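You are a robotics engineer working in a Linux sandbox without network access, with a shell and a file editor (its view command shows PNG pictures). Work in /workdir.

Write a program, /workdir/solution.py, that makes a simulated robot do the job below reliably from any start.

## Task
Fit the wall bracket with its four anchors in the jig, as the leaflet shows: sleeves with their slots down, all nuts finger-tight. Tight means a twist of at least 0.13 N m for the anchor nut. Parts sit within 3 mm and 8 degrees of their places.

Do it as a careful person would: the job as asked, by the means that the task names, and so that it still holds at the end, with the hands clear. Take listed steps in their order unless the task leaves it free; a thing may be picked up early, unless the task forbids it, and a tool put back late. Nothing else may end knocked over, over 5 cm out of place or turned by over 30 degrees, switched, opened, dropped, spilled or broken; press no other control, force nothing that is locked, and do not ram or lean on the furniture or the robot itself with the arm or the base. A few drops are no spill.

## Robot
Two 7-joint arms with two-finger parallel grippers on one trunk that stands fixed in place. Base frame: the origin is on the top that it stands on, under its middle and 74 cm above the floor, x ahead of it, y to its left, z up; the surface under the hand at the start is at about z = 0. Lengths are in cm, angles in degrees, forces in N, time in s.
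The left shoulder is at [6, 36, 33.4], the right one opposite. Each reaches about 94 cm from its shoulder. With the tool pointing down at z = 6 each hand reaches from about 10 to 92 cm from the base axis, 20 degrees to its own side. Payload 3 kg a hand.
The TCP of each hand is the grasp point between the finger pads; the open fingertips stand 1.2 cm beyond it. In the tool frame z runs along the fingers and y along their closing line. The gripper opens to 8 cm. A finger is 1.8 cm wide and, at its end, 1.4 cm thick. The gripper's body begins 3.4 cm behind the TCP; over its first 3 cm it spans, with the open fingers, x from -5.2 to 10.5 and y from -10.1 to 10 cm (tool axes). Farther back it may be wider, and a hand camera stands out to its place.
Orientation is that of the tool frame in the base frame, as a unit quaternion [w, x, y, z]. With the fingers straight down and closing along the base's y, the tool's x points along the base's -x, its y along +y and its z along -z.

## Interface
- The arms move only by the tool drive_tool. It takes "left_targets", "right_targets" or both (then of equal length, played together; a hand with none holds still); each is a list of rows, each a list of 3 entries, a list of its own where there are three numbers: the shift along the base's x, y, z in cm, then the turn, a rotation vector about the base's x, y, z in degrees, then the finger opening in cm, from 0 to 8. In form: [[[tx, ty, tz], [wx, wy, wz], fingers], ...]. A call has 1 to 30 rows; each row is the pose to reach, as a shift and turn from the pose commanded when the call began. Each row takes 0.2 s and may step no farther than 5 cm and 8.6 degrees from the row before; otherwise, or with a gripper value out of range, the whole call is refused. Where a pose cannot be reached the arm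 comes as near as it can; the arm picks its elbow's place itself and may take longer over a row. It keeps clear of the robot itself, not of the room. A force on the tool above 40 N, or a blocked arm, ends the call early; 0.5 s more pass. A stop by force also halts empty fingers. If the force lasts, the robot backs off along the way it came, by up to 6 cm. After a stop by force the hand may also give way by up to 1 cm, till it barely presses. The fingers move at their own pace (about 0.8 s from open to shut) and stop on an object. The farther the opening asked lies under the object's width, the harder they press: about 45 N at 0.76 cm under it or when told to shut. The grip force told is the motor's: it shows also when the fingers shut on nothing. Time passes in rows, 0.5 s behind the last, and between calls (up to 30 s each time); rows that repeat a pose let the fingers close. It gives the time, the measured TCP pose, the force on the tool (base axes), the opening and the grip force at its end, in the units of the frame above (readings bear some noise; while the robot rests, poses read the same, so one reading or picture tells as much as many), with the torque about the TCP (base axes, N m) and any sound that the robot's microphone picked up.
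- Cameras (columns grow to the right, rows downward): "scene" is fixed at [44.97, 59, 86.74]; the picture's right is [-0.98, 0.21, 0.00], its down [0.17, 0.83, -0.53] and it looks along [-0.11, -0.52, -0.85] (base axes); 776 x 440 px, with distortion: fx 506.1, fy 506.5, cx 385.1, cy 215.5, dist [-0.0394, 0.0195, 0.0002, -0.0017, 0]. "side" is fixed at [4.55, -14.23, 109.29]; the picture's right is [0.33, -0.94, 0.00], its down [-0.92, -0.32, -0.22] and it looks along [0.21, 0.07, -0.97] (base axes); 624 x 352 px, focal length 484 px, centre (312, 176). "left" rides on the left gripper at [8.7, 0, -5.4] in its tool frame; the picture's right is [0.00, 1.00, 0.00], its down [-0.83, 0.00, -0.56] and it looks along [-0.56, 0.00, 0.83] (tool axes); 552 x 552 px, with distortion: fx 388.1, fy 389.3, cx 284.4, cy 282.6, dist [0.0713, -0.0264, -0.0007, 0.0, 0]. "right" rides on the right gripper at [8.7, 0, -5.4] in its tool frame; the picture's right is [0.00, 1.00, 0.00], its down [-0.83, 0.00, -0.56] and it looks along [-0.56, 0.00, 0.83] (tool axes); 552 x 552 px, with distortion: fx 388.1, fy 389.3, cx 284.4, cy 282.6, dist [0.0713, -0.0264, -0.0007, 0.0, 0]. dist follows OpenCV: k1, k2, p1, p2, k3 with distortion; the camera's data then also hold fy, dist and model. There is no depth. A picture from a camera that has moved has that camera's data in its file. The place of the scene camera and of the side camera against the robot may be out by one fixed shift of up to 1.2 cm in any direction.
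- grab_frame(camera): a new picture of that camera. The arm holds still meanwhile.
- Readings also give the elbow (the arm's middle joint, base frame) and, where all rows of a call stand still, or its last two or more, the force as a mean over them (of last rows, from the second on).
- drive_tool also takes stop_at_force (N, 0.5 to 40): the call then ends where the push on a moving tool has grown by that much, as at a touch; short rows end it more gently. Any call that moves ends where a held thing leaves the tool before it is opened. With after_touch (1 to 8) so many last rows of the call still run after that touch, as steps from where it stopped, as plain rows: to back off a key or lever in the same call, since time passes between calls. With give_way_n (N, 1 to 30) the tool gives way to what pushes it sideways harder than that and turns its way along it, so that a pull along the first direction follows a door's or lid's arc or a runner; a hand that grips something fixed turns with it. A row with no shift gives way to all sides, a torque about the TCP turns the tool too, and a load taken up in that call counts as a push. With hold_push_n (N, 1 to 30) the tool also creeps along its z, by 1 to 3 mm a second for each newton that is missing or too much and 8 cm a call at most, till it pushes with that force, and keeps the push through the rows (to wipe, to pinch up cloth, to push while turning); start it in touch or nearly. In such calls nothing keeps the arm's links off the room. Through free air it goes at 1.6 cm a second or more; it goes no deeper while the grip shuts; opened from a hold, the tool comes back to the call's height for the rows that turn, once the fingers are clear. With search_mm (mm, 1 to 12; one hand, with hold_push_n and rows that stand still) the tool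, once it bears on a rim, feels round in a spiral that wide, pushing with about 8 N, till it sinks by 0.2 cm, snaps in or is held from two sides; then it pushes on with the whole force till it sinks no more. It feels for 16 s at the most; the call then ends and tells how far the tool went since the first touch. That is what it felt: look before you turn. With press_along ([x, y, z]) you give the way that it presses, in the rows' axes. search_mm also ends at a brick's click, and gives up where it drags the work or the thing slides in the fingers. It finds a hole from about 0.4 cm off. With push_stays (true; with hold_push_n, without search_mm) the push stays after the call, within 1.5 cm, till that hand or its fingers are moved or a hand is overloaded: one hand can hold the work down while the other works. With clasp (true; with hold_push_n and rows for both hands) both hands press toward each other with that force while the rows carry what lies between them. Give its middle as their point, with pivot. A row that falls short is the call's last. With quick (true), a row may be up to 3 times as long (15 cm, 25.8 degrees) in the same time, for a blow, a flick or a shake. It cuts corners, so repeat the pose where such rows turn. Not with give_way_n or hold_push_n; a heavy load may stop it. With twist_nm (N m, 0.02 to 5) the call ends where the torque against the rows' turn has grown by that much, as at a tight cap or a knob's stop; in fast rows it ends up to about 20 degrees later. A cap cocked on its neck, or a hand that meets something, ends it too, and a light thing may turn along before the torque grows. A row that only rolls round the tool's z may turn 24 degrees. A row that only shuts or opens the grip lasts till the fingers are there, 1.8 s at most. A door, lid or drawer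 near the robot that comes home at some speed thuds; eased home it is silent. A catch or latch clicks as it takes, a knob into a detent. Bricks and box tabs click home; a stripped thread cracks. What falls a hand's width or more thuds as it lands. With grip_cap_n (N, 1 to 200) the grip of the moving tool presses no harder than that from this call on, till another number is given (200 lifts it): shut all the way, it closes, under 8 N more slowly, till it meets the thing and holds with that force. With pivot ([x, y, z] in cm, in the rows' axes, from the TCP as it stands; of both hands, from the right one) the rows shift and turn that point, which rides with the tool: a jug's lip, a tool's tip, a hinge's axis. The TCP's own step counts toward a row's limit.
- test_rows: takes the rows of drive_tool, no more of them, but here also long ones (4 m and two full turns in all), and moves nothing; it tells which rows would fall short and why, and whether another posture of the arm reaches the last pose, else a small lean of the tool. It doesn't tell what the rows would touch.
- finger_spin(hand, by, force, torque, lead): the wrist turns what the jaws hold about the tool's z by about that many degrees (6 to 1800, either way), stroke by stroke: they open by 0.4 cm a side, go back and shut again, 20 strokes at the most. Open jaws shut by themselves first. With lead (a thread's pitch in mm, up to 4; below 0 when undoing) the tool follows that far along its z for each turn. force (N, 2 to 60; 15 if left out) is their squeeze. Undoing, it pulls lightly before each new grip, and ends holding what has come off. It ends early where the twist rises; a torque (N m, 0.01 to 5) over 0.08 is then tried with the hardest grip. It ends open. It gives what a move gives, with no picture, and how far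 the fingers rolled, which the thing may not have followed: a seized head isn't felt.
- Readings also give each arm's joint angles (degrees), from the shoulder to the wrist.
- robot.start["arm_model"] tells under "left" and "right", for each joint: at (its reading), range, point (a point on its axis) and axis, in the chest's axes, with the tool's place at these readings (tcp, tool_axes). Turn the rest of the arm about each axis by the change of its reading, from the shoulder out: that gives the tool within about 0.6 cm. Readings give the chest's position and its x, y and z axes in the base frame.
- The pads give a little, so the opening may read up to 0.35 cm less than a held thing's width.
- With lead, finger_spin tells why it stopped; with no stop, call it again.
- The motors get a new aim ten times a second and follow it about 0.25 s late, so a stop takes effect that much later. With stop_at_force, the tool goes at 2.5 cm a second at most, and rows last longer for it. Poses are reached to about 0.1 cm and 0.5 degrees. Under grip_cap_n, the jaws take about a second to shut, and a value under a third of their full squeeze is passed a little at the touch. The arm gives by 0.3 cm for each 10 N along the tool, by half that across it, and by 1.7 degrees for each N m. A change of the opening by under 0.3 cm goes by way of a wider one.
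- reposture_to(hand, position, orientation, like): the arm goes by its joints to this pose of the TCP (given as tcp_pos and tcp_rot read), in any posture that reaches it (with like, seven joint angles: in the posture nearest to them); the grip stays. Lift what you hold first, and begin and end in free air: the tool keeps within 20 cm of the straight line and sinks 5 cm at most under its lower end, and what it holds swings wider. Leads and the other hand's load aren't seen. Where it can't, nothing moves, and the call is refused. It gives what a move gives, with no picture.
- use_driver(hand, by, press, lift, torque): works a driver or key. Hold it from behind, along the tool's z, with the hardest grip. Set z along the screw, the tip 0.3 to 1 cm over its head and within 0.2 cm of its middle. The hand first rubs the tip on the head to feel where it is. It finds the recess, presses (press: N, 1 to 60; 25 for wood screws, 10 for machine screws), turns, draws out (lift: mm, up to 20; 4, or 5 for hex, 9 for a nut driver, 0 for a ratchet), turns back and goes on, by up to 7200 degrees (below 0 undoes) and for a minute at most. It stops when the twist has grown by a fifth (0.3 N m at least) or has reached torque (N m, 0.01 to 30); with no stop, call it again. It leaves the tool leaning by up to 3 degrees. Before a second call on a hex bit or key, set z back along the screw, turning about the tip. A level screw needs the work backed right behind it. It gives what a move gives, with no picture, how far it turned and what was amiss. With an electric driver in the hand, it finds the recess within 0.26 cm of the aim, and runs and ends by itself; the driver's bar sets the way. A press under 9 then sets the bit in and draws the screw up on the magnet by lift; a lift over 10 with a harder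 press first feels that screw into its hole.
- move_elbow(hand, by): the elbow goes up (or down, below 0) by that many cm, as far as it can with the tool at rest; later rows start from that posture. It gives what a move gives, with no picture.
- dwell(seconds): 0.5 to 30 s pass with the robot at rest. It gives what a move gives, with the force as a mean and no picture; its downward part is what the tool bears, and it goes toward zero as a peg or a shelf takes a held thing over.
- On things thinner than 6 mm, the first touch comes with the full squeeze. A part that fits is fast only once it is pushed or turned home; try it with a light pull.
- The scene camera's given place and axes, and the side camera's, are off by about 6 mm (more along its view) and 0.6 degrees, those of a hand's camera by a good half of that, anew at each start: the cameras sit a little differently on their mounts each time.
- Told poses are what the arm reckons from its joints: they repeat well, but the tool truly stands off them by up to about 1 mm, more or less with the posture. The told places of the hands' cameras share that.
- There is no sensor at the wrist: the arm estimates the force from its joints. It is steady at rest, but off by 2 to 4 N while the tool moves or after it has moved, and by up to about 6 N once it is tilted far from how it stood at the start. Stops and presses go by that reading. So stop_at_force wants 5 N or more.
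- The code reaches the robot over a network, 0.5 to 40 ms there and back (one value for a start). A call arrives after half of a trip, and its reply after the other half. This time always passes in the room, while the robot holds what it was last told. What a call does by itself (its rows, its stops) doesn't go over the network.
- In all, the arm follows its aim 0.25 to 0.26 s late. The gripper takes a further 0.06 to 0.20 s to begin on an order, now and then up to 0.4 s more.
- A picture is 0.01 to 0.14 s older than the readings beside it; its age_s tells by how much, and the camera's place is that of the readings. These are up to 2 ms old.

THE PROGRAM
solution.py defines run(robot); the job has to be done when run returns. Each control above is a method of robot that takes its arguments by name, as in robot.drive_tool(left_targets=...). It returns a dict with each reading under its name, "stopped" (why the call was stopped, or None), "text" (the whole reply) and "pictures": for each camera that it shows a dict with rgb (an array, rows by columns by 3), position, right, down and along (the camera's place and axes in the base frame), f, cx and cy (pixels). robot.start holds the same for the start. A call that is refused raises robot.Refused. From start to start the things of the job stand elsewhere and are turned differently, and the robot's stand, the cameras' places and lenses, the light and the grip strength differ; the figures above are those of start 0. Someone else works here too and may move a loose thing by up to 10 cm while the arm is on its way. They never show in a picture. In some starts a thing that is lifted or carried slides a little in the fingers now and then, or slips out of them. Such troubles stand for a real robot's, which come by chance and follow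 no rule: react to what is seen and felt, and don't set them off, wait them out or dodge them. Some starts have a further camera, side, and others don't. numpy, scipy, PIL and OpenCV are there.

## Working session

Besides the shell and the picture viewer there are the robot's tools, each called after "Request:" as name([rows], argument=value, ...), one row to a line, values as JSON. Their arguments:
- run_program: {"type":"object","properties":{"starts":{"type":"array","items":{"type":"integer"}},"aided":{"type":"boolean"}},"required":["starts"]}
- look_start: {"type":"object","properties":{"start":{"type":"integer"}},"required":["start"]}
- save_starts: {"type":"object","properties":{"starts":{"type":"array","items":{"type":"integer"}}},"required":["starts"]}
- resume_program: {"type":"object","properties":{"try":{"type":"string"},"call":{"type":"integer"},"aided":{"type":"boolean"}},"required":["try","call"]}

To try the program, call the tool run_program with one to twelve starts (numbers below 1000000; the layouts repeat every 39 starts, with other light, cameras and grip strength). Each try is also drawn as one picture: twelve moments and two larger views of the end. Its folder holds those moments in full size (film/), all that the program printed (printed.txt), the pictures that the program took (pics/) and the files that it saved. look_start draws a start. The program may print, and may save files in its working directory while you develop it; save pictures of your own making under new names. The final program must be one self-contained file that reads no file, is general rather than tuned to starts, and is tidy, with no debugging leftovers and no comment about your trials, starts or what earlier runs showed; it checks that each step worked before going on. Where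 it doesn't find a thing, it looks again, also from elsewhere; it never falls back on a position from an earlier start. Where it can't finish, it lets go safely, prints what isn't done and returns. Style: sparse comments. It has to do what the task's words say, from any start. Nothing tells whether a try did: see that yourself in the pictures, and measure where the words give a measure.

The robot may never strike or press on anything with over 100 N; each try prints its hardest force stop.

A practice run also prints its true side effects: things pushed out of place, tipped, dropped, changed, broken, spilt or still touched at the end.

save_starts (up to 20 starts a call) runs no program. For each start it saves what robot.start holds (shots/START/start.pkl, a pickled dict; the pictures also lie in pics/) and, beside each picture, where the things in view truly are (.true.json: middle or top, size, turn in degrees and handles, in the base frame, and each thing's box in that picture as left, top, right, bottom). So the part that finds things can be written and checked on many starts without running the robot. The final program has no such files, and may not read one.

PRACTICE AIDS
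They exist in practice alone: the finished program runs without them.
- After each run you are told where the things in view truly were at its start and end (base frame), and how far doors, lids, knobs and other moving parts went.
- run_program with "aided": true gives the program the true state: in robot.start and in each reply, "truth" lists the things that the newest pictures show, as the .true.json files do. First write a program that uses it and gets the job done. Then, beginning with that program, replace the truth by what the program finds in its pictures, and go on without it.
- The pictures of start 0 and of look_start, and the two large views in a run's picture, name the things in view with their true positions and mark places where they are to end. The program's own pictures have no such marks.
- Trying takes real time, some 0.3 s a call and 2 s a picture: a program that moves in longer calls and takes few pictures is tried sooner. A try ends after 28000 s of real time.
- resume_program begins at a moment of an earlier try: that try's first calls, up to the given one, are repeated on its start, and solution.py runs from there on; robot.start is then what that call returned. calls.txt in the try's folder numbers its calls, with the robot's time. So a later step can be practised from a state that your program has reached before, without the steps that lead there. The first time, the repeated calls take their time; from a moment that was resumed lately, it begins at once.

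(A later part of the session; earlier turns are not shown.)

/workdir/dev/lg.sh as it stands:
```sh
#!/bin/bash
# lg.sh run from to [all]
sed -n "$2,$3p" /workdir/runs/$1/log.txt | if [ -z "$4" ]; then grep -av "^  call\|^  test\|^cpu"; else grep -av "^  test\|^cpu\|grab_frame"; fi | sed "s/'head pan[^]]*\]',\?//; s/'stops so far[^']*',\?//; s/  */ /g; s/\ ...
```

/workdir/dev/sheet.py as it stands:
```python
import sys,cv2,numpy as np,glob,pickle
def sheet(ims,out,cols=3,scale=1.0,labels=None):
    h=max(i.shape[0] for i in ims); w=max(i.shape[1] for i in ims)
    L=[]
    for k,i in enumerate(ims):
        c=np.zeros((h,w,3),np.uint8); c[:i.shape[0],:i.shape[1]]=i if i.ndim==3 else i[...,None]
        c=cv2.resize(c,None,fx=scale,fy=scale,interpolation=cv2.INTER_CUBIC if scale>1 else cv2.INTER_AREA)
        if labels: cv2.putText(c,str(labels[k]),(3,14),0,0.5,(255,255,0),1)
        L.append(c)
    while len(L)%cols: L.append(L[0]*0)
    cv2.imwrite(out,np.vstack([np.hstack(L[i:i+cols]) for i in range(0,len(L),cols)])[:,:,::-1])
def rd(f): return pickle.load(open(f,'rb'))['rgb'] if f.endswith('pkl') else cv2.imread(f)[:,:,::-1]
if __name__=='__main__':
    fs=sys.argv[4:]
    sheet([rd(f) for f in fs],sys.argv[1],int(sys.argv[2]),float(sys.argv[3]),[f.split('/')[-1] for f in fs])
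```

```bash
cd /workdir/dev; cat p2.py
```

```text
CAMERA_AT = np.array([8.68, 0.0, -5.42])
CAMERA_AXES = np.array([[0, -0.8263, -0.5632], [1, 0, 0], [0, -0.5632, 0.8263]])
TABLE_COLOUR = np.array([88.0, 125.0, 114.0])


class Mount:
    """How a hand camera truly sits (shift and turn in its own axes), and its colour cast."""

    def __init__(self):
        self.offset = np.zeros(6)
        self.gain = np.ones(3, np.float32)


class View:
    """A picture of a hand camera with its geometry."""

    def __init__(self, picture, tcp, gap, mount):
        self.rgb, self.tcp, self.gap, self.mount = picture['rgb'], tcp, gap, mount
        told = np.array([picture['right'], picture['down'], picture['along']]).T
        self.rot = Rotation.from_matrix(told @ CAMERA_AXES.T).as_matrix()
        self.focal = np.array([picture['f'], picture.get('fy', picture['f'])])
        self.centre = np.array([picture['cx'], picture['cy']])
        self.dist = np.array(picture.get('dist', np.zeros(5)), float)
        self.size = np.array(self.rgb.shape[1::-1])
        self.update()

    def update(self):
        told = self.rot @ CAMERA_AXES
        self.pos = self.tcp + self.rot @ CAMERA_AT + told @ self.mount.offset[:3]
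        self.axes = told @ turn(self.mount.offset[3:], 1)

    def project(self, points):
        q = (points - self.pos) @ self.axes
        x, y = (np.clip(q[..., k] / np.maximum(q[..., 2], 0.5), -1.2, 1.2) for k in (0, 1))
        r, (k1, k2, p1, p2) = x * x + y * y, self.dist[:4]
        g = 1 + k1 * r + k2 * r * r
        bent = [x * g + 2 * p1 * x * y + p2 * (r + 2 * x * x), y * g + p1 * (r + 2 * y * y) + 2 * p2 * x * y]
        return np.stack(bent, -1) * self.focal + self.centre

    def image(self):
        return self.rgb.astype(np.float32) * self.mount.gain

    def open_area(self, pad=0.45):
        """Mask of the pixels that the fingers leave free."""
        mask = np.ones(self.size[::-1], np.uint8)
        for side in (-1, 1):
            inner = self.gap / 2 - pad / 2
            for span in (((1.0 + pad, inner, 1.7 + pad), (-0.9, inner, 1.7 + pad)),
                         ((-0.4, inner + 0.8, 1.0 + pad), (-3.4, inner + 0.8, 2.4 + pad))):
                corners = [[x, side * (y0 + y), z] for z, y0, w in span for y in (0, w) for x in (-1.0, 1.0)]
                pixels = self.project(self.tcp + np.array(corners) @ self.rot.T)
                cv2.fillConvexPoly(mask, cv2.convexHull(pixels.astype(np.int32)), 0)
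        mask[[0, 1, -2, -1]] = mask[:, [0, 1, -2, -1]] = 0
        return mask

    def flatten(self, grid, z):
        """The picture as seen from above on the level z, and where it holds."""
        coarse = self.project(np.dstack([grid.coarse, np.full(grid.coarse.shape[:2], z)])).astype(np.float32)
        pixels = cv2.resize(coarse, None, fx=grid.STRIDE, fy=grid.STRIDE)[grid.crop]
        valid = cv2.remap(self.open_area(), pixels, None, cv2.INTER_NEAREST)
        return cv2.remap(self.image(), pixels, None, cv2.INTER_LINEAR), valid


class Grid:
    """A raster on the table: rows along x, columns along y."""
    STRIDE = 8

    def __init__(self, low, high, scale):
        self.low, self.scale = np.array(low, float), scale
        self.shape = tuple(np.ceil((np.array(high) - low) * scale).astype(int))
        n, k = self.STRIDE, [np.arange(-1, s // self.STRIDE + 2) for s in self.shape]
        self.coarse = self.place(np.dstack(np.meshgrid(*k, indexing='ij')) * n + (n - 1) / 2)
        self.crop = np.s_[n:n + self.shape[0], n:n + self.shape[1]]

    def place(self, cell):
        return self.low + np.asarray(cell) / self.scale

    def places(self):
        return self.place(np.moveaxis(np.indices(self.shape), 0, -1))

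    def cell(self, p):
        return (np.asarray(p)[..., :2] - self.low) * self.scale

    def read(self, raster, p):
        return map_coordinates(raster, np.moveaxis(self.cell(p), -1, 0), order=1)


def balance(views):
    """Sets a camera's colour gain by the table's green."""
    pixels = np.concatenate([v.rgb[:380:4, ::4].reshape(-1, 3) for v in views]).astype(np.float32) + 1
    green = (pixels[:, 1] + pixels[:, 2]) / 2 / pixels[:, 0]
    table = pixels[(green > np.percentile(green, 60)) & (green < np.percentile(green, 95))]
    views[0].mount.gain = (TABLE_COLOUR / np.median(table, 0)).astype(np.float32)


# Part sizes. A part's own z runs along its axis, from its lower end as it is fitted.
DECK, RAIL = 1.2, 2.0
JIG_HALF, SOCKET_RADIUS, SOCKET_TOP = np.array([6.1, 8.88]), 1.84, 2.2
CORNERS = np.array([[3.2, 5.2, 0], [3.2, -5.2, 0], [-3.2, 5.2, 0], [-3.2, -5.2, 0]])
CROSSWISE = (0, 3, 1, 2)
PLATE_HALF, PLATE_TOP, LUG_TOP = np.array([4.8, 7.0]), 0.4, 4.6
LENGTH = {'bolt': 9.4, 'sleeve': 6.0, 'bracket': LUG_TOP, 'washer': 0.25, 'nut': 1.0}
RADIUS = {'bolt': 0.6, 'sleeve': 0.8, 'bracket': 1.65, 'washer': 1.3, 'nut': 0.95}
SEAT = {'bolt': DECK, 'sleeve': 2.8, 'bracket': 8.8, 'washer': 9.2, 'nut': 9.45}
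TIP = DECK + LENGTH['bolt']


def edge(points, along, outward, sign):
    """Edge samples; sign is 1 where the outer side is the brighter one, 0 where that is unknown."""
    n = len(points)
    return np.c_[points, np.broadcast_to(along, (n, 3)), np.broadcast_to(outward, (n, 3)), np.broadcast_to(sign, n)]


def line(a, b, outward, sign=0, n=8):
    a, b = np.array(a, float), np.array(b, float)
    return edge(a + np.outer((np.arange(n) + 0.5) / n, b - a), unit(b - a), outward, sign)


def around(n, start=0.0):
    angle = np.radians(start + np.arange(n) * 360 / n)
    return np.c_[np.cos(angle), np.sin(angle), np.zeros(n)]


def circle(radius, z, sign=0, n=32, centre=(0, 0, 0)):
    out = around(n)
    return edge(out * radius + at_height(centre, z), np.cross(UP, out), out, sign)


def faces(edges, eye, by=0.0):
    """Which edge samples lie on the side that is turned to the eye."""
    return (unit(eye - edges[:, :3]) * edges[:, 6:9]).sum(1) > by


def rim(radius, low, high, eye, sign=0, n=32, centre=(0, 0, 0)):
    """The two arcs that bound a cylinder as seen from above."""
    top, foot = circle(radius, high, sign, n, centre), circle(radius, low, sign, n, centre)
    return np.where(faces(top, eye)[:, None], foot, top)


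def flanks(radius, low, high, eye, n=12):
    far = max(norm(eye[:2]), 1e-6)
    if far < radius * 1.6:
        return np.zeros((0, 10))
    outs = [rz(heading(eye) + s * np.degrees(np.arccos(radius / far))) @ EX for s in (-1, 1)]
    return np.vstack([line(o * radius + low * UP, o * radius + high * UP, o, 0, n) for o in outs])


def slab(half, top, eye, sign, n):
    out = []
    for k, s in itertools.product((0, 1), (-1, 1)):
        normal, run = s * np.eye(3)[k], 0.92 * half[1 - k] * np.eye(3)[1 - k]
        near = normal @ eye > half[k]
        middle = normal * half[k] + UP * (0 if near else top)
        if not (near and sign < 0):
            out.append(line(middle - run, middle + run, normal, sign, n))
    return np.vstack(out)


def barrel(radius, low, high, eye):
    ends = [circle(radius, z, 0, 28) for z in (low, high)]
    ends = [end if shown else end[faces(end, eye)] for end, shown in zip(ends, (eye[2] < low, eye[2] > high))]
    return np.vstack(ends + [flanks(radius, low, high, eye, int(2 * (high - low)) + 1)])


def bore(radius, low, high, eye, sign=0):
    if low - 0.15 * norm(eye) < eye[2] < high + 0.15 * norm(eye):
        return np.zeros((0, 10))
    return circle(radius, high if eye[2] > high else low, sign, 28)


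def hexagon(low, high, eye, n=5):
    """The bounds of a hex prism whose flats face along its x."""
    out, normals = [], around(6)
    near = normals @ eye > 0.95
    for k, normal in enumerate(normals):
        run = 0.42 * np.cross(UP, normal)
        for z, shown in ((low, eye[2] < low), (high, eye[2] > high)):
            if near[k] or shown:
                out.append(line(0.95 * normal + z * UP - run, 0.95 * normal + z * UP + run, normal, 0, n))
        if near[k] or near[k - 1]:
            corner, count = unit(normal + normals[k - 1]), 1 + int(6 * norm(unit(eye)[:2]) ** 2)
            out.append(line(1.09 * corner + (low + 0.1) * UP, 1.09 * corner + (high - 0.1) * UP, corner, 0, count))
    return np.vstack(out)


def jig_edges(eye):
    rings = [rim(SOCKET_RADIUS, DECK, SOCKET_TOP, eye, 1, 40, c) for c in CORNERS]
    return np.vstack(rings + [slab(JIG_HALF, DECK, eye, -1, 24)])


def tip_edges(eye, low=8.3):
    """The threaded end of a bolt."""
    shoulder = circle(0.59, 9.27, 0, 28)
    if eye[2] < 9.4:
        return np.vstack([shoulder[faces(shoulder, eye)], flanks(0.59, low, 9.27, eye, 8)])
    return np.vstack([circle(0.48, 9.4, 0, 20), shoulder[~faces(shoulder, eye, 0.1)], flanks(0.59, low, 9.27, eye, 8)])


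def head_edges(eye):
    """A bolt's head, as far as the shank leaves it in sight."""
    head = hexagon(0, 0.8, eye)
    ray = eye - head[:, :3]
    share = -(head[:, :2] * ray[:, :2]).sum(1) / (ray[:, :2] ** 2).sum(1)
    nearest = head[:, :3] + ray * np.clip(share, 0, 9.4 / max(eye[2], 9.4))[:, None]
    return head[norm(nearest[:, :2]) > np.interp(nearest[:, 2], (0.78, 0.8, 2.2), (0, 0.85, 0.62))]


def bolt_edges(eye):
    return np.vstack([tip_edges(eye, 6.0), flanks(0.6, 2.2, 6.0, eye, 8), head_edges(eye)])


def stud_edges(eye):
    """A bolt whose head is sunk in a hole."""
    return np.vstack([tip_edges(eye, 6.0), flanks(0.6, 2.6, 6.0, eye, 8)])


def sleeve_edges(eye):
    return np.vstack([barrel(0.8, 0, 6, eye), bore(0.63, 0, 6, eye, 1)])


def washer_edges(eye):
    return np.vstack([barrel(1.3, 0, 0.25, eye), bore(0.65, 0, 0.25, eye)])


def nut_edges(eye):
    return np.vstack([hexagon(0, 1, eye), bore(0.6, 0, 1, eye)])


def bracket_edges(eye):
    holes = [rim(0.72, PLATE_TOP, 0, eye, -1, 20, c) for c in CORNERS]
    return np.vstack(holes + [slab(PLATE_HALF, PLATE_TOP, eye, 1, 24)])


EDGES = {'bolt': bolt_edges, 'sleeve': sleeve_edges, 'bracket': bracket_edges, 'washer': washer_edges, 'nut': nut_edges}


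class Part:
    """A part's kind and pose, and how well the pictures bear it out."""

    def __init__(self, kind, pos, rot=np.eye(3), score=0.0):
        self.kind, self.pos, self.rot, self.score = kind, np.array(pos, float), rot, score
        self.axis = rot[:, 2]
        self.middle = self.pos + self.axis * LENGTH[kind] / 2
        self.top = self.pos + self.axis * LENGTH[kind]
        self.tilt = np.degrees(np.arccos(np.clip(self.axis[2], -1, 1)))
        self.lying = self.tilt > 50
        self.yaw = heading(self.axis if self.lying else rot[:, 0])

    @classmethod
    def centred(cls, kind, middle, rot, score=0.0):
        return cls(kind, middle - rot[:, 2] * LENGTH[kind] / 2, rot, score)

    def carried(self, p, R):
        """This part, given in a frame, as seen from the frame in which that one has the pose p, R."""
        return Part(self.kind, p + R @ self.pos, R @ self.rot, self.score)


class Tracer:
    """Finds a model's edges in one view; with golden, only those that bound something of brass."""

    def __init__(self, view, hidden=None, golden=False):
        self.view, self.free = view, view.open_area()
        if hidden is not None:
            cv2.fillConvexPoly(self.free, cv2.convexHull(view.project(hidden).astype(np.int32)), 0)
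        self.smooth = cv2.GaussianBlur(view.image(), (0, 0), 0.8)
        if golden:
            self.smooth = cv2.GaussianBlur(np.dstack([300 * np.clip(tints(view.image())[0], 0.02, 0.22)] * 3), (0, 0), 1.0)

    def shows(self, p):
        return self.sample(self.free, self.view.project(p + 1.2 * around(4))[None], cv2.INTER_NEAREST).all()

    def locate(self, edges, R, t):
        """Pixels of the edge samples, their outward normals, and which of them are in sight."""
        points = edges[:, :3] @ R.T + t
        pixels = self.view.project(points)
        run = unit(self.view.project(points + 0.01 * edges[:, 3:6] @ R.T) - pixels)
        normals = run[:, ::-1] * [1, -1]
        outward = self.view.project(points + 0.01 * edges[:, 6:9] @ R.T) - pixels
        normals *= np.where((outward * normals).sum(1) < 0, -1, 1)[:, None]
        return pixels, normals, self.sample(self.free, pixels[:, None], cv2.INTER_NEAREST)[:, 0] > 0

    @staticmethod
    def sample(raster, pixels, how=cv2.INTER_LINEAR):
        return cv2.remap(raster, pixels.astype(np.float32), None, how)

    def step(self, pixels, normals, signs):
        """The contrast across each edge, for pixels of shape (edges, trials, 2)."""
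        half = 0.5 * normals[:, None]
        change = self.sample(self.smooth, pixels + half) - self.sample(self.smooth, pixels - half)
        return np.where(signs[:, None] == 0, norm(change) / 1.73, change.mean(2) * signs[:, None])

    def score(self, edges, R, t, shifts):
        """How well the picture bears the model out at each shift (summed), and the number of samples."""
        if len(edges) < 4:
            return np.zeros(len(shifts)), 0
        pixels, normals, seen = self.locate(edges, R, t)
        if seen.sum() < 4:
            return np.zeros(len(shifts)), 0
        edges, pixels, normals = edges[seen], pixels[seen], normals[seen]
        points = edges[:, :3] @ R.T + t
        slope = np.stack([self.view.project(points + 0.1 * axis) - pixels for axis in np.eye(3)], 1) * 10
        pixels = pixels[:, None] + shifts @ slope
        across = self.step(pixels, normals, edges[:, 9])
        along = self.step(pixels, normals[:, ::-1] * [1, -1], np.zeros(len(edges)))
        clean = np.maximum(across - 0.8 * along - 0.5, 0)
        return (clean / (clean + 4)).sum(0), len(edges)

    def trace(self, edges, R, t, reach):
        """The clearest edge within reach (pixels) of each sample, with its normal and weight."""
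        pixels, normals, seen = self.locate(edges, R, t)
        offsets = np.arange(-reach, reach + 0.01, 0.25)
        contrast = self.step(pixels[:, None] + offsets[:, None] * normals[:, None], normals, edges[:, 9])
        contrast = cv2.GaussianBlur(contrast.astype(np.float32), (7, 1), 1.5)
        before, here, after = contrast[:, :-2], contrast[:, 1:-1], contrast[:, 2:]
        peaks = np.where((here >= before) & (here > after), here * (1 - 0.6 * (offsets[1:-1] / reach) ** 2), 0)
        best = np.arange(len(edges)), peaks.argmax(1)
        a, b, c = before[best], here[best], after[best]
        offset = offsets[1:-1][best[1]] + 0.125 * (a - c) / np.minimum(a - 2 * b + c, -1e-6)
        strength = np.maximum(peaks[best] - 1.5, 0) * seen
        return pixels + offset.clip(-reach, reach)[:, None] * normals, normals, strength / (strength + 4)


def fit(tracers, model, place, guess, spread, reaches=(4, 2.5, 2), start=None):
    """Robust least squares of place(x, view) -> (R, t) on the traced edges; spread is each number's prior."""
    guess, spread = np.array(guess, float), np.array(spread, float)
    x = guess if start is None else np.array(start, float)
    for reach in reaches:
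        marks = []
        for tracer in tracers:
            R, t = place(x, tracer.view)
            edges = model((tracer.view.pos - t) @ R)
            marks.append((tracer.view, edges[:, :3], *tracer.trace(edges, R, t, reach)))

        def misses(y):
            poses = ((view, *place(y, view), points, found, normals) for view, points, found, normals, _ in marks)
            return np.concatenate([((view.project(points @ R.T + t) - found) * normals).sum(1)
                                   for view, R, t, points, found, normals in poses])

        miss, trust = misses(x), np.concatenate([mark[-1] for mark in marks])
        J = np.stack([(misses(x + 0.01 * step) - miss) / 0.01 for step in np.diag(spread)], 1)
        off, step = (x - guess) / spread, np.zeros(len(x))
        for _ in range(8):
            weighted = J.T * (trust / (1 + ((miss + J @ step) / max(0.5, reach / 3)) ** 2))
            step = -np.linalg.solve(weighted @ J + np.eye(len(x)), weighted @ miss + off)
        x = x + step * spread
    return x


def support(tracers, model, place, x, shifts=np.zeros((1, 3))):
    """The share of the model's outline that the pictures bear out, for each shift."""
    total, count, full = 0, 0, 0
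    for tracer in tracers:
        R, t = place(x, tracer.view)
        edges = model((tracer.view.pos - t) @ R)
        score, seen = tracer.score(edges, R, t, shifts)
        total, count, full = total + score, count + seen, max(full, len(edges))
    return total / max(count, 0.6 * full, 1)


def upright(x, view=None):
    return rz(x[3]), np.array(x[:3])


def calibrate(views, jig):
    """Fits the jig's x, y, z and yaw together with the mount of the camera that took the views."""
    mount = views[0].mount

    def place(x, view):
        mount.offset = x[4:]
        view.update()
        return upright(x)

    tracers = [Tracer(v) for v in views]
    x = fit(tracers, jig_edges, place, np.r_[jig, np.zeros(6)], [2, 2, 0.05, 5] + [0.5] * 6, (14, 10, 7, 4, 2.5, 2),
            np.r_[jig, mount.offset])
    return x[:4], support(tracers, jig_edges, place, x)[0]


def lattice(*spans):
    """All combinations of the steps within the reaches, given as (reach, step) for each axis."""
    steps = [np.arange(-round(reach / step), round(reach / step) + 1) * step for reach, step in spans]
    return np.array(list(itertools.product(*steps)))


def model_of(part):
    return stud_edges if part.kind == 'bolt' and not part.lying else EDGES[part.kind]


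def seek(tracers, guesses, reach=0.4, rise=0.0, model=None):
    """The guesses, each shifted to where the pictures bear it out best, the best one first."""
    step = max(0.08, reach / 6)
    shifts, out = lattice((reach, step), (reach, step), (rise, 0.2)), []
    for part in guesses:
        scores = support(tracers, model or model_of(part), lambda x, view: (part.rot, part.pos), None, shifts)
        out.append(Part(part.kind, part.pos + shifts[scores.argmax()], part.rot, scores.max()))
    return sorted(out, key=lambda part: -part.score)


def refine(tracers, part, rise=0.05, lean=0.3, model=None):
    """Fits a part that is about known; rise and lean tell how free its height and its tilt are."""
    model = model or model_of(part)

    def place(x, view=None):
        R = turn(x[3:], 1) @ part.rot
        return R, part.middle + x[:3] - R[:, 2] * LENGTH[part.kind] / 2

    x = fit(tracers, model, place, np.zeros(6), [0.3, 0.3, rise, lean, lean, 8], (3.5, 2.5, 2))
    return Part(part.kind, *place(x)[::-1], support(tracers, model, place, x)[0])


def spun(part, angles):
    return [Part.centred(part.kind, part.middle, rz(a) @ part.rot) for a in angles]


def flipped(part):
    return Part.centred(part.kind, part.middle, part.rot @ turn(EX, 180), part.score)


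def slot_side(tracers, sleeve):
    """Above zero where the sleeve's slots show at its own lower end, below where they show at the other."""
    total = 0.0
    for tracer in tracers:
        eye = (tracer.view.pos - sleeve.pos) @ sleeve.rot
        if norm(eye[:2]) < 0.3 * abs(eye[2] - 3):
            continue
        ring = 0.8 * around(90, heading(eye) - 64)[:33]
        points = ring[:, None] + np.r_[np.linspace(0.3, 2.4, 12), np.linspace(3.6, 5.7, 12)][:, None] * UP
        pixels = tracer.view.project(points @ sleeve.rot.T + sleeve.pos)
        if tracer.sample(tracer.free, pixels, cv2.INTER_NEAREST).all():
            shade = np.median(np.log(tracer.sample(tracer.smooth, pixels).mean(2) + 10).reshape(-1, 2, 12), 2)
            dips = np.minimum(shade[:-8], shade[8:]) - shade[4:-4]
            total += dips[:, 0].max() - dips[:, 1].max()
    return total
```

```bash
cd /workdir/dev; cat p3.py lib.py
```

```text
def brightness(image):
    return image.mean(-1)


def tints(image):
    """Yellowness and redness, free of the brightness."""
    r, g, b = np.moveaxis(image, -1, 0)
    total = r + g + b + 40
    return (r + g - 2 * b) / total, 2 * (r - g) / total


def mean_over(raster, kernel):
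    return cv2.filter2D(raster, -1, (kernel / kernel.sum()).astype(np.float32), borderType=cv2.BORDER_REPLICATE)


def band(grid, inner, outer, toward=None):
    """A ring kernel, or a quarter of it."""
    n = int(outer * grid.scale + 1.5)
    offsets = np.moveaxis(np.mgrid[-n:n + 1, -n:n + 1], 0, -1)
    r = norm(offsets)
    kernel = np.clip(r - inner * grid.scale + (0.5 if inner else 1), 0, 1) * np.clip(outer * grid.scale - r + 0.5, 0, 1)
    return kernel if toward is None else kernel * (np.abs(wrap(heading(offsets) - toward)) <= 45)


def oblong(grid, half, yaw, reach, middle=(0, 0)):
    n = int(reach * grid.scale + 1.5)
    local = np.moveaxis(np.mgrid[-n:n + 1, -n:n + 1], 0, -1) @ rz(yaw)[:2, :2] - np.multiply(middle, grid.scale)
    return np.clip(np.multiply(half, grid.scale) - np.abs(local) + 0.5, 0, 1).prod(-1)


def peaks(grid, raster, least, apart, most=12):
    top = (raster == maximum_filter(raster, int(2 * apart * grid.scale) | 1)) & (raster > least)
    cells = []
    for cell in sorted(np.argwhere(top), key=lambda c: -raster[tuple(c)]):
        if len(cells) < most and all(norm(cell - other) > apart * grid.scale for other in cells):
            cells.append(cell)
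    return [(grid.place(c), tuple(c)) for c in cells]


def mosaic(views, grid, z):
    """The median picture of the level z."""
    stack = np.array([np.where(valid[..., None] > 0, image, 999).astype(np.int16)
                      for image, valid in (v.flatten(grid, z) for v in views)])
    stack.sort(0)
    count = (stack[..., 0] < 999).sum(0)
    middle = [np.take_along_axis(stack, k[None, ..., None], 0)[0] for k in (np.maximum(count - 1, 0) // 2, count // 2 % len(views))]
    return np.where(count[..., None] > 0, (middle[0] + middle[1]) / 2, 0).astype(np.float32)


def find_jig(view):
    """The jig by its four dark rings: x, y, z, yaw and a score."""
    grid = Grid([8, -45], [60, 50], 4)
    image, valid = view.flatten(grid, SOCKET_TOP - 0.3)
    light = np.log(brightness(image) + 10)
    outside = np.min([mean_over(light, band(grid, 2.2, 2.7, a)) for a in range(0, 360, 90)], 0)
    rings = np.clip(outside - mean_over(light, band(grid, 1.2, 1.7)), 0, 0.7) * cv2.erode(valid, np.ones((13, 13)))
    places = grid.places()
    best = (None, 0)
    for yaw in range(-90, 90, 3):
        score = np.sort([grid.read(rings, places + (rz(yaw) @ c)[:2]) for c in CORNERS], 0)[:3].mean(0)
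        if score.max() > best[1]:
            best = np.r_[places.reshape(-1, 2)[score.argmax()], 0, yaw], score.max()
    return best


def brass(image):
    yellow, red = tints(image)
    return np.clip((yellow - np.maximum(red, 0) - 0.15) / 0.15, 0, 1)


def glare(image):
    return np.clip((image[..., 0] - 170) / 30, 0, 1)


def steel(image):
    return np.clip(image[..., 2] - image[..., 0], 12, 55) / 22


def radial(grid, raster, radius, soft):
    """How evenly a raster rises outward across a circle, from -1 to 1."""
    slope = np.gradient(cv2.GaussianBlur(raster, (0, 0), 0.6))
    size, kernel = np.hypot(*slope) + soft, band(grid, radius - 0.09, radius + 0.09)
    out = unit(np.moveaxis(np.indices(kernel.shape) - len(kernel) // 2, 0, -1))
    return sum(cv2.filter2D(s / size, -1, (kernel * out[..., k] / kernel.sum()).astype(np.float32)) for k, s in enumerate(slope))


def sweep(yaws, response):
    """The best response over the yaws at each cell, and its yaw."""
    responses = np.array([response(yaw) for yaw in yaws])
    return responses.max(0), np.array(yaws)[responses.argmax(0)]


def block(grid, raster, half, yaw, margin=1.0, middle=(0, 0), open_side=0.0):
    """How much an oblong stands out from its surroundings; open_side leaves out the margin beyond its +x side."""
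    reach = norm(np.add(half, margin) + np.abs(middle))
    inside = oblong(grid, half, yaw, reach, middle)
    outside = oblong(grid, np.add(half, [margin - open_side / 2, margin]), yaw, reach, np.subtract(middle, [open_side / 2, 0])) - inside
    return cv2.filter2D(raster, -1, (inside / inside.sum() - outside / outside.sum()).astype(np.float32))


def ridge(grid, raster, half, yaw):
    """How much a bar stands out from both of its sides."""
    strips = [mean_over(raster, oblong(grid, (half, 0.45), yaw, half + 1, (0, y))) for y in (0, -1.3, 1.3)]
    return strips[0] - np.maximum(strips[1], strips[2])


def on_its_side(yaw, rise=0.0):
    return rz(yaw) @ turn(EY, 90 - rise)


def within(p, place, half):
    """Whether points lie in the oblong that has its middle and yaw at place."""
    return (np.abs((np.asarray(p)[..., :2] - place[:2]) @ rz(place[3])[:2, :2]) < half).all(-1)


BOARDS = {'washers': (np.array([5.0, 10.5]), DECK), 'rack': (np.array([2.5, 10.5]), 3.2), 'pegs': (np.array([2.5, 10.5]), DECK)}
STATIONS = np.outer([-7.5, -2.5, 2.5, 7.5], EY)
LEAFLET_HALF, LEAFLET_SLOPE = np.array([10.5, 21.0]), 57.0
LEAST_SEATED = {'bolt': 0.36, 'sleeve': 0.33, 'bracket': 0.35, 'washer': 0.44, 'nut': 0.48}
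LEAST_SCORE = {'bolt': 0.36, 'sleeve': 0.42, 'bracket': 0.35, 'washer': 0.48, 'nut': 0.45}


def board_edges(name):
    half, top = BOARDS[name]
    holes = [circle(1.17, top, 1, 12, p) for p in STATIONS if name == 'rack']
    edges = np.vstack([slab(half, top, np.zeros(3), 0, 24)] + holes)
    return lambda eye: edges


class Survey:
    """Finds the things on the table in a set of views."""

    def __init__(self, views, low, high, jig, bases):
        self.views, self.tracers = views, [Tracer(v) for v in views]
        self.grid, self.rough, self.levels = Grid(low, high, 6), Grid(low, high, 3), {}
        self.jig, self.boards, self.parts = jig, {}, []
        self.leaflet = self.find_leaflet()
        places = self.grid.places()
        self.table = np.all([norm(places - base[:2]) > radius for base, radius in bases], 0)
        if self.leaflet is not None:
            self.table &= ~within(places, self.leaflet, LEAFLET_HALF)
        self.find_boards()

    def find_parts(self, known, wanted):
        """The parts besides the known ones, up to the wanted number of each kind."""
        self.parts = list(known)
        for finder, kinds in ((self.standing_bolts, ['bolt']), (self.bracket, ['bracket']), (self.standing_sleeves, ['sleeve']),
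                              (self.lying_bolts, ['bolt']), (self.lying_sleeves, ['sleeve']), (self.rings, ['washer', 'nut'])):
            for part in sorted(finder() if any(wanted[kind] for kind in kinds) else (), key=lambda part: -part.score):
                if wanted[part.kind] and part.score > LEAST_SCORE[part.kind] and not self.taken(part.middle):
                    self.parts.append(part)
                    wanted[part.kind] -= 1
        for place in (place for name, place in self.boards.items() if name == 'washers'):
            washers = [part.pos - place[:3] for part in self.parts if part.kind == 'washer' and within(part.pos, place, BOARDS['washers'][0])]
            place[3] += 180 * (sum(p @ rz(place[3]) @ EX for p in washers) < 0)
        return self.parts[len(known):]

    def level(self, z):
        if z not in self.levels:
            self.levels[z] = mosaic(self.views, self.grid, z)
        return self.levels[z]

    def taken(self, p, room=1.3):
        """Whether a part that was found before fills this place."""
        for part in self.parts:
            if part.kind == 'bracket':
                if p[2] < part.pos[2] + 0.5 and part.pos[2] < 5 and within(p, np.r_[part.pos, part.yaw], PLATE_HALF):
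                    return True
            else:
                along = np.clip((p - part.pos) @ part.axis, -2 * (not part.lying), LENGTH[part.kind] + 2 * (not part.lying))
                if norm(p - part.pos - along * part.axis) < room:
                    return True
        return False

    def floors(self, p):
        """The levels on which a thing may rest at this place."""
        out = {0.0}
        if within(p, self.jig, JIG_HALF + 0.5):
            out = {DECK} | (out if not within(p, self.jig, JIG_HALF - 0.5) else set())
        for name, place in self.boards.items():
            half, top = BOARDS[name]
            if within(p, place, half + 0.5):
                out = {top} | (out if not within(p, place, half - 0.5) else set()) | ({RAIL} if name == 'washers' else set())
        return sorted(out)

    def watching(self, p, most=4):
        """The nearest views that show a point."""
        return sorted((t for t in self.tracers if t.shows(p)), key=lambda t: norm(t.view.pos - p))[:most]

    def best(self, guesses, reach=0.4, **freedom):
        """The guess that the views bear out best, fitted."""
        tracers = self.watching(guesses[0].middle)
        if not tracers:
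            return guesses[0]
        return refine(tracers, seek(tracers, guesses, reach)[0], **freedom)

    def find_leaflet(self):
        image = self.level(0.7)[::2, ::2]
        white = np.clip((brightness(image) - 110) / 30, 0, 1) * np.clip(2 - np.abs(tints(image)[1] + 0.03) / 0.06, 0, 1)
        white *= np.clip(2 - np.abs(tints(image)[0]) / 0.08, 0, 1)
        score, yaws = sweep(range(-40, 41, 2), lambda yaw: block(self.rough, white, (0.8, 21), yaw, 1.0, (0.8, 0), 1.0))
        for p, cell in peaks(self.rough, score * (self.rough.places()[..., 0] > 30), 0.4, 5, 1):
            return np.r_[at_height(p, 0) + rz(yaws[cell]) @ EX * LEAFLET_HALF[0], yaws[cell]]

    def find_boards(self):
        wood = np.clip((tints(self.level(2.1)[::2, ::2])[0] - 0.12) / 0.08, 0, 1) * self.table[::2, ::2]
        for names in (['washers'], ['rack', 'pegs'], ['rack', 'pegs']):
            names = [name for name in names if name not in self.boards]
            half = BOARDS[names[0]][0]
            score, yaws = sweep(range(-90, 90, 3), lambda yaw: block(self.rough, wood, half, yaw))
            for p, cell in peaks(self.rough, score, 0.55, 5, 1):
                fits, tracers = {}, self.watching(at_height(p, 1), 6)
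                for name in names if tracers else ():
                    x = fit(tracers, board_edges(name), upright, [*p, 0, yaws[cell]], [1, 1, 0.05, 3], (7, 5, 3, 2))
                    fits[support(tracers, board_edges(name), upright, x)[0]] = name, x
                    wood *= ~within(self.rough.places(), x, half + 0.3)
                if fits:
                    self.boards.update([fits[max(fits)]])

    def standing_bolts(self):
        columns = np.min([mean_over(brass(self.level(z)), band(self.grid, 0, 0.45)) for z in (6.0, 7.2, 10.0)], 0)
        columns -= 0.5 * mean_over(brass(self.level(10.0)), band(self.grid, 0.8, 1.2))
        holes = [self.jig[:3] + CORNERS @ rz(self.jig[3]).T]
        holes += [x[:3] + STATIONS @ rz(x[3]).T for name, x in self.boards.items() if name == 'rack']
        for p, _ in peaks(self.grid, columns * self.table, 0.3, 1.5, 10):
            floors = [DECK] if norm(np.vstack(holes)[:, :2] - p).min() < 1 else [f for f in self.floors(p) if f == 0]
            if floors and not self.taken(at_height(p, 6)):
                yield self.best([Part('bolt', at_height(p, floor)) for floor in floors])

    def standing_sleeves(self):
        for floor in (0.0, DECK):
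            image = self.level(floor + LENGTH['sleeve'])
            ring = radial(self.grid, np.log(brightness(image) + 20), 0.6, 0.03)
            ring -= mean_over(np.clip(tints(image)[0] * 5, 0, 1), band(self.grid, 0.6, 0.8))
            for p, _ in peaks(self.grid, ring * self.table, 0.3, 1.5, 16):
                if floor in self.floors(p) and not self.taken(at_height(p, 4)):
                    yield self.best([Part('sleeve', at_height(p, floor))], 0.25)

    def bars(self, kind, mask):
        """Places and yaws of what may be a lying bolt or sleeve."""
        for z in (0.7, 2.1):
            raster = cv2.blur(mask(self.level(z)), (3, 3))[::2, ::2]
            score, yaws = sweep(range(0, 180, 8), lambda yaw: ridge(self.rough, raster, LENGTH[kind] / 2, yaw))
            for p, cell in peaks(self.rough, score * self.table[::2, ::2], 0.35, 2, 6):
                for floor in self.floors(p):
                    if abs(floor + 0.8 - z) < 0.9 and not self.taken(at_height(p, floor + 0.8)):
                        yield at_height(p, floor + 0.8), yaws[cell]

    def lying_bolts(self):
        for p, yaw in self.bars('bolt', brass):
            guesses = [Part.centred('bolt', p, on_its_side(yaw + a + b, -2.4)) for a in (0, 180) for b in (-4, 0, 4)]
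            yield self.best(guesses, 0.7, rise=0.3, lean=4)

    def lying_sleeves(self):
        for p, yaw in self.bars('sleeve', steel):
            part = self.best([Part.centred('sleeve', p, on_its_side(yaw + a)) for a in (-5, 0, 5)], 0.6, rise=0.1, lean=2)
            yield part if slot_side(self.watching(p), part) > 0 else flipped(part)

    def blobs(self, mask, radius, least, most):
        responses = []
        for raster in (mask(self.level(z)) for z in (0.7, 2.1)):
            outside = [mean_over(raster, band(self.grid, 1.5, 2.0, a)) for a in range(0, 360, 90)]
            responses.append(mean_over(raster, band(self.grid, 0, radius)) - (np.max if mask is glare else np.mean)(outside, 0))
        return peaks(self.grid, np.max(responses, 0) * self.table, least, 1.5, most)

    def rings(self):
        """Nuts and washers."""
        for p, _ in self.blobs(brass, 1.15, 0.15, 24) + self.blobs(glare, 1.05, 0.25, 8):
            floors = [floor for floor in self.floors(p) if not self.taken(at_height(p, floor + 0.5), 1.7)]
            guesses = [Part('washer', at_height(p, floor)) for floor in floors]
            guesses += [Part('nut', at_height(p, floor), rz(a)) for floor in floors for a in range(0, 60, 15)]
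            if not guesses:
                continue
            part = self.best(guesses, 0.5)
            free = self.best([part], 0.1, rise=0.3, lean=15)
            others = [free] if free.pos[2] > part.pos[2] + (0.05 if free.tilt > 8 else 0.2) else []
            if part.score < 0.65:
                poses = itertools.product(floors, range(0, 180, 20))
                others.append(self.best([Part.centred('nut', at_height(p, z + 0.95), on_its_side(a)) for z, a in poses], 0.5))
            yield max([part] + others, key=lambda other: other.score + 0.03 * (other is part) + 0.04 * other.lying)

    def bracket(self):
        image = self.level(0.7)[::2, ::2]
        dark = np.clip((85 - brightness(image)) / 30, 0, 1) * np.clip((tints(image)[1] + 0.14) / 0.08, 0, 1)
        dark *= (brightness(image) > 0) * self.table[::2, ::2]
        score, yaws = sweep(range(0, 180, 5), lambda yaw: block(self.rough, dark, PLATE_HALF, yaw))
        for p, cell in peaks(self.rough, score, 0.3, 5, 1):
            guesses = [Part('bracket', at_height(p, floor), rz(yaws[cell] + a)) for floor in (0, DECK) for a in range(-4, 5, 2)]
            part = self.best(guesses, 0.7)
            loose = self.best([part], 0.3, rise=0.5, lean=8)
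            yield loose if loose.score > part.score + 0.05 else part
import pickle,glob,sys,time,json
sys.path.insert(0,'/workdir/dev')
from sheet import sheet
import os
for _f in ('p1','p2','p3','p4','p5','p6'):
    if os.path.exists(f'/workdir/dev/{_f}.py'): exec(compile(open(f'/workdir/dev/{_f}.py').read(),_f+'.py','exec'))
np.set_printoptions(precision=2,suppress=True,linewidth=200)
def load(f): return pickle.load(open(f,'rb'))
def mkview(f,M):
    p=load(f); h='left' if '_left' in f else 'right'
    v=View(p,p['tcp'][0],p['gap'],M[h]); v.truth=p.get('truth'); v.hand=h; v.file=f; return v
def survey_views(run,pat='*survey.pkl'):
    M={h:Mount() for h in HANDS}; V=[mkview(f,M) for f in sorted(glob.glob(f'{run}/snap_{pat}'))]
    for h in HANDS: balance([v for v in V if v.hand==h])
    return V,M
def u8(a): return np.clip(np.nan_to_num(a),0,255).astype(np.uint8)
def alltruth(V):
    out=[]
    for v in V:
        for t in v.truth or []:
            if not any(o['name']==t['name'] and norm(np.subtract(o['centre'],t['centre']))<.3 for o in out): out.append(t)
    return out
RUNS=[f'../runs/009_start{s}' for s in (81,82,88,92,97,98,110,111,114,115)]
def calibrated(run,pat='*survey.pkl'):
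    V,M=survey_views(run,pat); jig,off=load('/workdir/dev/cal009.pkl')[run]
    for h in HANDS: M[h].offset=off[h]
    for v in V: v.update()
    return V,jig
def overlay(v,part,model=None,half=None,zoom=6):
    model=model or EDGES[part.kind]; e=model((v.pos-part.pos)@part.rot); px=v.project(e[:,:3]@part.rot.T+part.pos)
    c=((px.max(0)+px.min(0))/2); half=half or int((px.max(0)-px.min(0)).max()/2+8); zoom=400/(2*half)
    A=np.array([[zoom,0,200-zoom*c[0]],[0,zoom,200-zoom*c[1]]]); im=cv2.warpAffine(u8(v.image()*1.2),A,(400,400),flags=cv2.INTER_CUBIC)
    for p in px@A[:,:2].T+A[:,2]: cv2.circle(im,(int(round(p[0]*4)),int(round(p[1]*4))),5,(255,0,255),-1,cv2.LINE_AA,2)
    return im
NAME={'anchor nut':'nut','anchor washer':'washer','slotted sleeve':'sleeve','anchor bolt':'bolt','wall bracket':'bracket'}
BASES=[(np.array([6.44,36]),8.0),(np.array([6.44,-36]),8.0),(np.array([.6,0]),6.0)]
VERBOSE=True
def note(*a):
    if VERBOSE: print(*a)
def remarks(r): return ''
def checkpoint(*a): pass
Part.__repr__ = lambda s: '<%s %s y%.0f t%.0f s%.2f>' % (s.kind, s.middle, s.yaw, s.tilt, s.score)
_src=open('/workdir/dev/tail.py').read(); exec(_src[_src.index('def restore'):_src.index('def checkpoint')])
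def runview(run,i,state=-1):
    r=load(f'/workdir/runs/{run}/record.pkl'); p=r['pics'][i]; st=r['states'][state][1]
    fs=sorted([f for f in glob.glob(f'/workdir/runs/{run}/pics/*.png') if not os.path.basename(f).startswith('000_')],key=lambda f:int(os.path.basename(f).split('_')[0]))
    M=Mount(); a=st['arms'][HANDS.index(p['hand'])]; M.offset,M.gain=a['offset'],a['gain']
    v=View(dict(p['pic'],rgb=cv2.imread(fs[i])[...,::-1].copy()),p['tcp'],p['gap'],M); v.rec=p; v.file=fs[i]; v.state=st
    return v
def tiles(ims,n=4,f='/workdir/dev/v.png'):
    ims=list(ims)
    while len(ims)%n: ims.append(ims[0]*0)
    cv2.imwrite(f,np.vstack([np.hstack(ims[i:i+n]) for i in range(0,len(ims),n)])[...,::-1])
```

```bash
cd /workdir/runs; for d in 018*; do echo "$d $(grep -ac REFUSED $d/log.txt) $(grep -ac reposture_to $d/log.txt)"; done; grep -ah REFUSED 018*/log.txt | sort | uniq -c | sort -rn | cut -c1-300 | head; sed -n 1,3p 018_start220/calls.txt; grep -a -i "refus" 018_start220/calls.txt | head -5 | cut -c1-400
```

```text
018_start218 107 249
018_start219 5 116
018_start220 6 55
018_start221 3 260
018_start222 0 92
018_start223 10 377
018_start224 8 206
018_start225 7 270
018_start226 4 179
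018_start251 9 244
018_start252 4 124
018_start256 4 161
    167   REFUSED reposture_to it found no way there; nothing moved
1 1.0 s drive_tool
2 2.0 s drive_tool
3 4.4 s reposture_to
```

```bash
cd /workdir/dev; grep -an "REFUSED" ../runs/018_start220/log.txt | head -5 | cut -c1-60; N=$(grep -an "REFUSED" ../runs/018_start220/log.txt | head -1 | cut -d: -f1); W=220 ./lg.sh 018_start220 $((N-6)) $((N+28)) all
```

```text
138:  REFUSED reposture_to it found no way there; nothing mo
140:  REFUSED reposture_to it found no way there; nothing mo
195:  REFUSED reposture_to it found no way there; nothing mo
197:  REFUSED reposture_to it found no way there; nothing mo
203:  REFUSED reposture_to it found no way there; nothing mo
 tip 0 [-0.13 -0.21 9.4 ] 0.6
 seated? bolt 0 [-0.1 -0.17 -0.05] 0.61 0.1 0.0
CHECKPOINT 3 advance bolt110 clock 186.9
pick right <bolt [27.87 35.83 5.77] y0 t0 s0.52> yaw 36 pitch 0 cost 0.19 [73.05 43.99 0. 70.19 -0. 65.82 37.06]
right dr 188.3 [35.26 18.22 17.64] 2.5 0.0 [0.1, 0.3, 0.5] [66.4 22.8 -5. 111.7 2.9 46.2 16. ] #111 
 REFUSED rp it found no way there; nothing moved
right rp 190.9 [30.77 -11.3 41.99] 2.5 0.0 [0.6, 0.3, -0.1] [43.6 -38.2 1. 141.2 0.7 77.1 36.3] #113 
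 REFUSED rp it found no way there; nothing moved
right dr 195.2 [27.89 35.93 21.5 ] 2.5 0.0 [0.4, 0.4, 0.5] [60.4 45.5 19. 70. -14.8 66.6 44.3] #115 
 TRUTH bolt [27.8, 35.8, 5.9] y-106 t0
 seen <bolt [27.85 35.75 5.77] y-0 t0 s0.57> [-0.02 -0.08 -0. ]
right dr 196.6 [27.85 35.71 12.96] 2.5 0.0 [-0.4, -0.3, 0.5] [60.8 51.4 17.8 72.5 -16.2 58.7 44.2] #118 
 TRUTH bolt [27.8, 35.8, 5.9] y-106 t0
 seen <bolt [27.86 35.74 5.78] y-0 t0 s0.50> [-0.01 -0.09 0.01]
right dr 197.5 [27.86 35.7 12.19] 2.5 0.0 [-0.8, -0.2, 0.5] [61. 52.1 17.5 72.4 -16.2 58.1 44.7] #120 
right dr 199.8 [27.91 35.81 9.68] 2.5 0.1 [-0.7, 0.5, 1.0] [61.3 54.2 16.9 72.4 -16.8 55.4 45. ] #121 
right dr 200.9 [27.91 35.81 9.68] 1.1 37.8 [-0.7, 0.4, 1.2] [61.3 54.2 16.9 72.4 -16.8 55.5 45.1] #122 
right dr 202.8 [27.86 35.74 21.54] 1.1 38.3 [-0.7, -0.2, -0.4] [60.6 45. 18.6 70.8 -14.4 66.2 43.9] #123 
right dr 204.1 [27.84 35.69 25.02] 1.1 38.4 [0.2, -0.1, -0.8] [56.7 44.4 25.2 68.2 -18.5 70.9 45.5] #124 
right rp 207.2 [35.26 7.8 25.07] 1.1 38.3 [-0.1, -0.4, -1.8] [51. 2.1 5.3 128.8 -0.2 49. 50.2] #125 
right dr 208.1 [35.29 7.81 21.45] 1.1 37.8 [-0.2, 0.4, 0.2] [50.9 5.6 5.4 130.5 -1.5 43.9 51.7] #126 
 TRUTH bolt [35.2, 7.8, 17.6] y-137 t0
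 in fingers bolt [-0.05 -0.04 -0.05 -0. 0.03 14.33] 0.44 grid [0.06 0. -0.08 0. 0. 20. ] 0.43
 tip 0 [-0.09 -0.15 9.4 ] 0.65
right dr 212.2 [35.24 7.84 21.48] 1.1 38.5 [-0.8, 0.1, -1.0] [51.3 5.6 5. 130.4 -0.9 44. 65.3] #128 
 TRUTH bolt [35.1, 7.8, 17.7] y-151 t0
 in fingers bolt [-0.07 -0.02 0.09 -0.13 0.14 0.19] 0.39 grid [0.06 0. 0. 0. 0. 0. ] 0.43
 tip 0 [-0.12 -0.13 9.4 ] 0.61
right dr 215.8 [35.14 7.76 21.53] 1.1 38.2 [0.5, -1.0, -0.7] [51.4 5.3 5. 130.6 -1.4 44. 66.1] #130 
```

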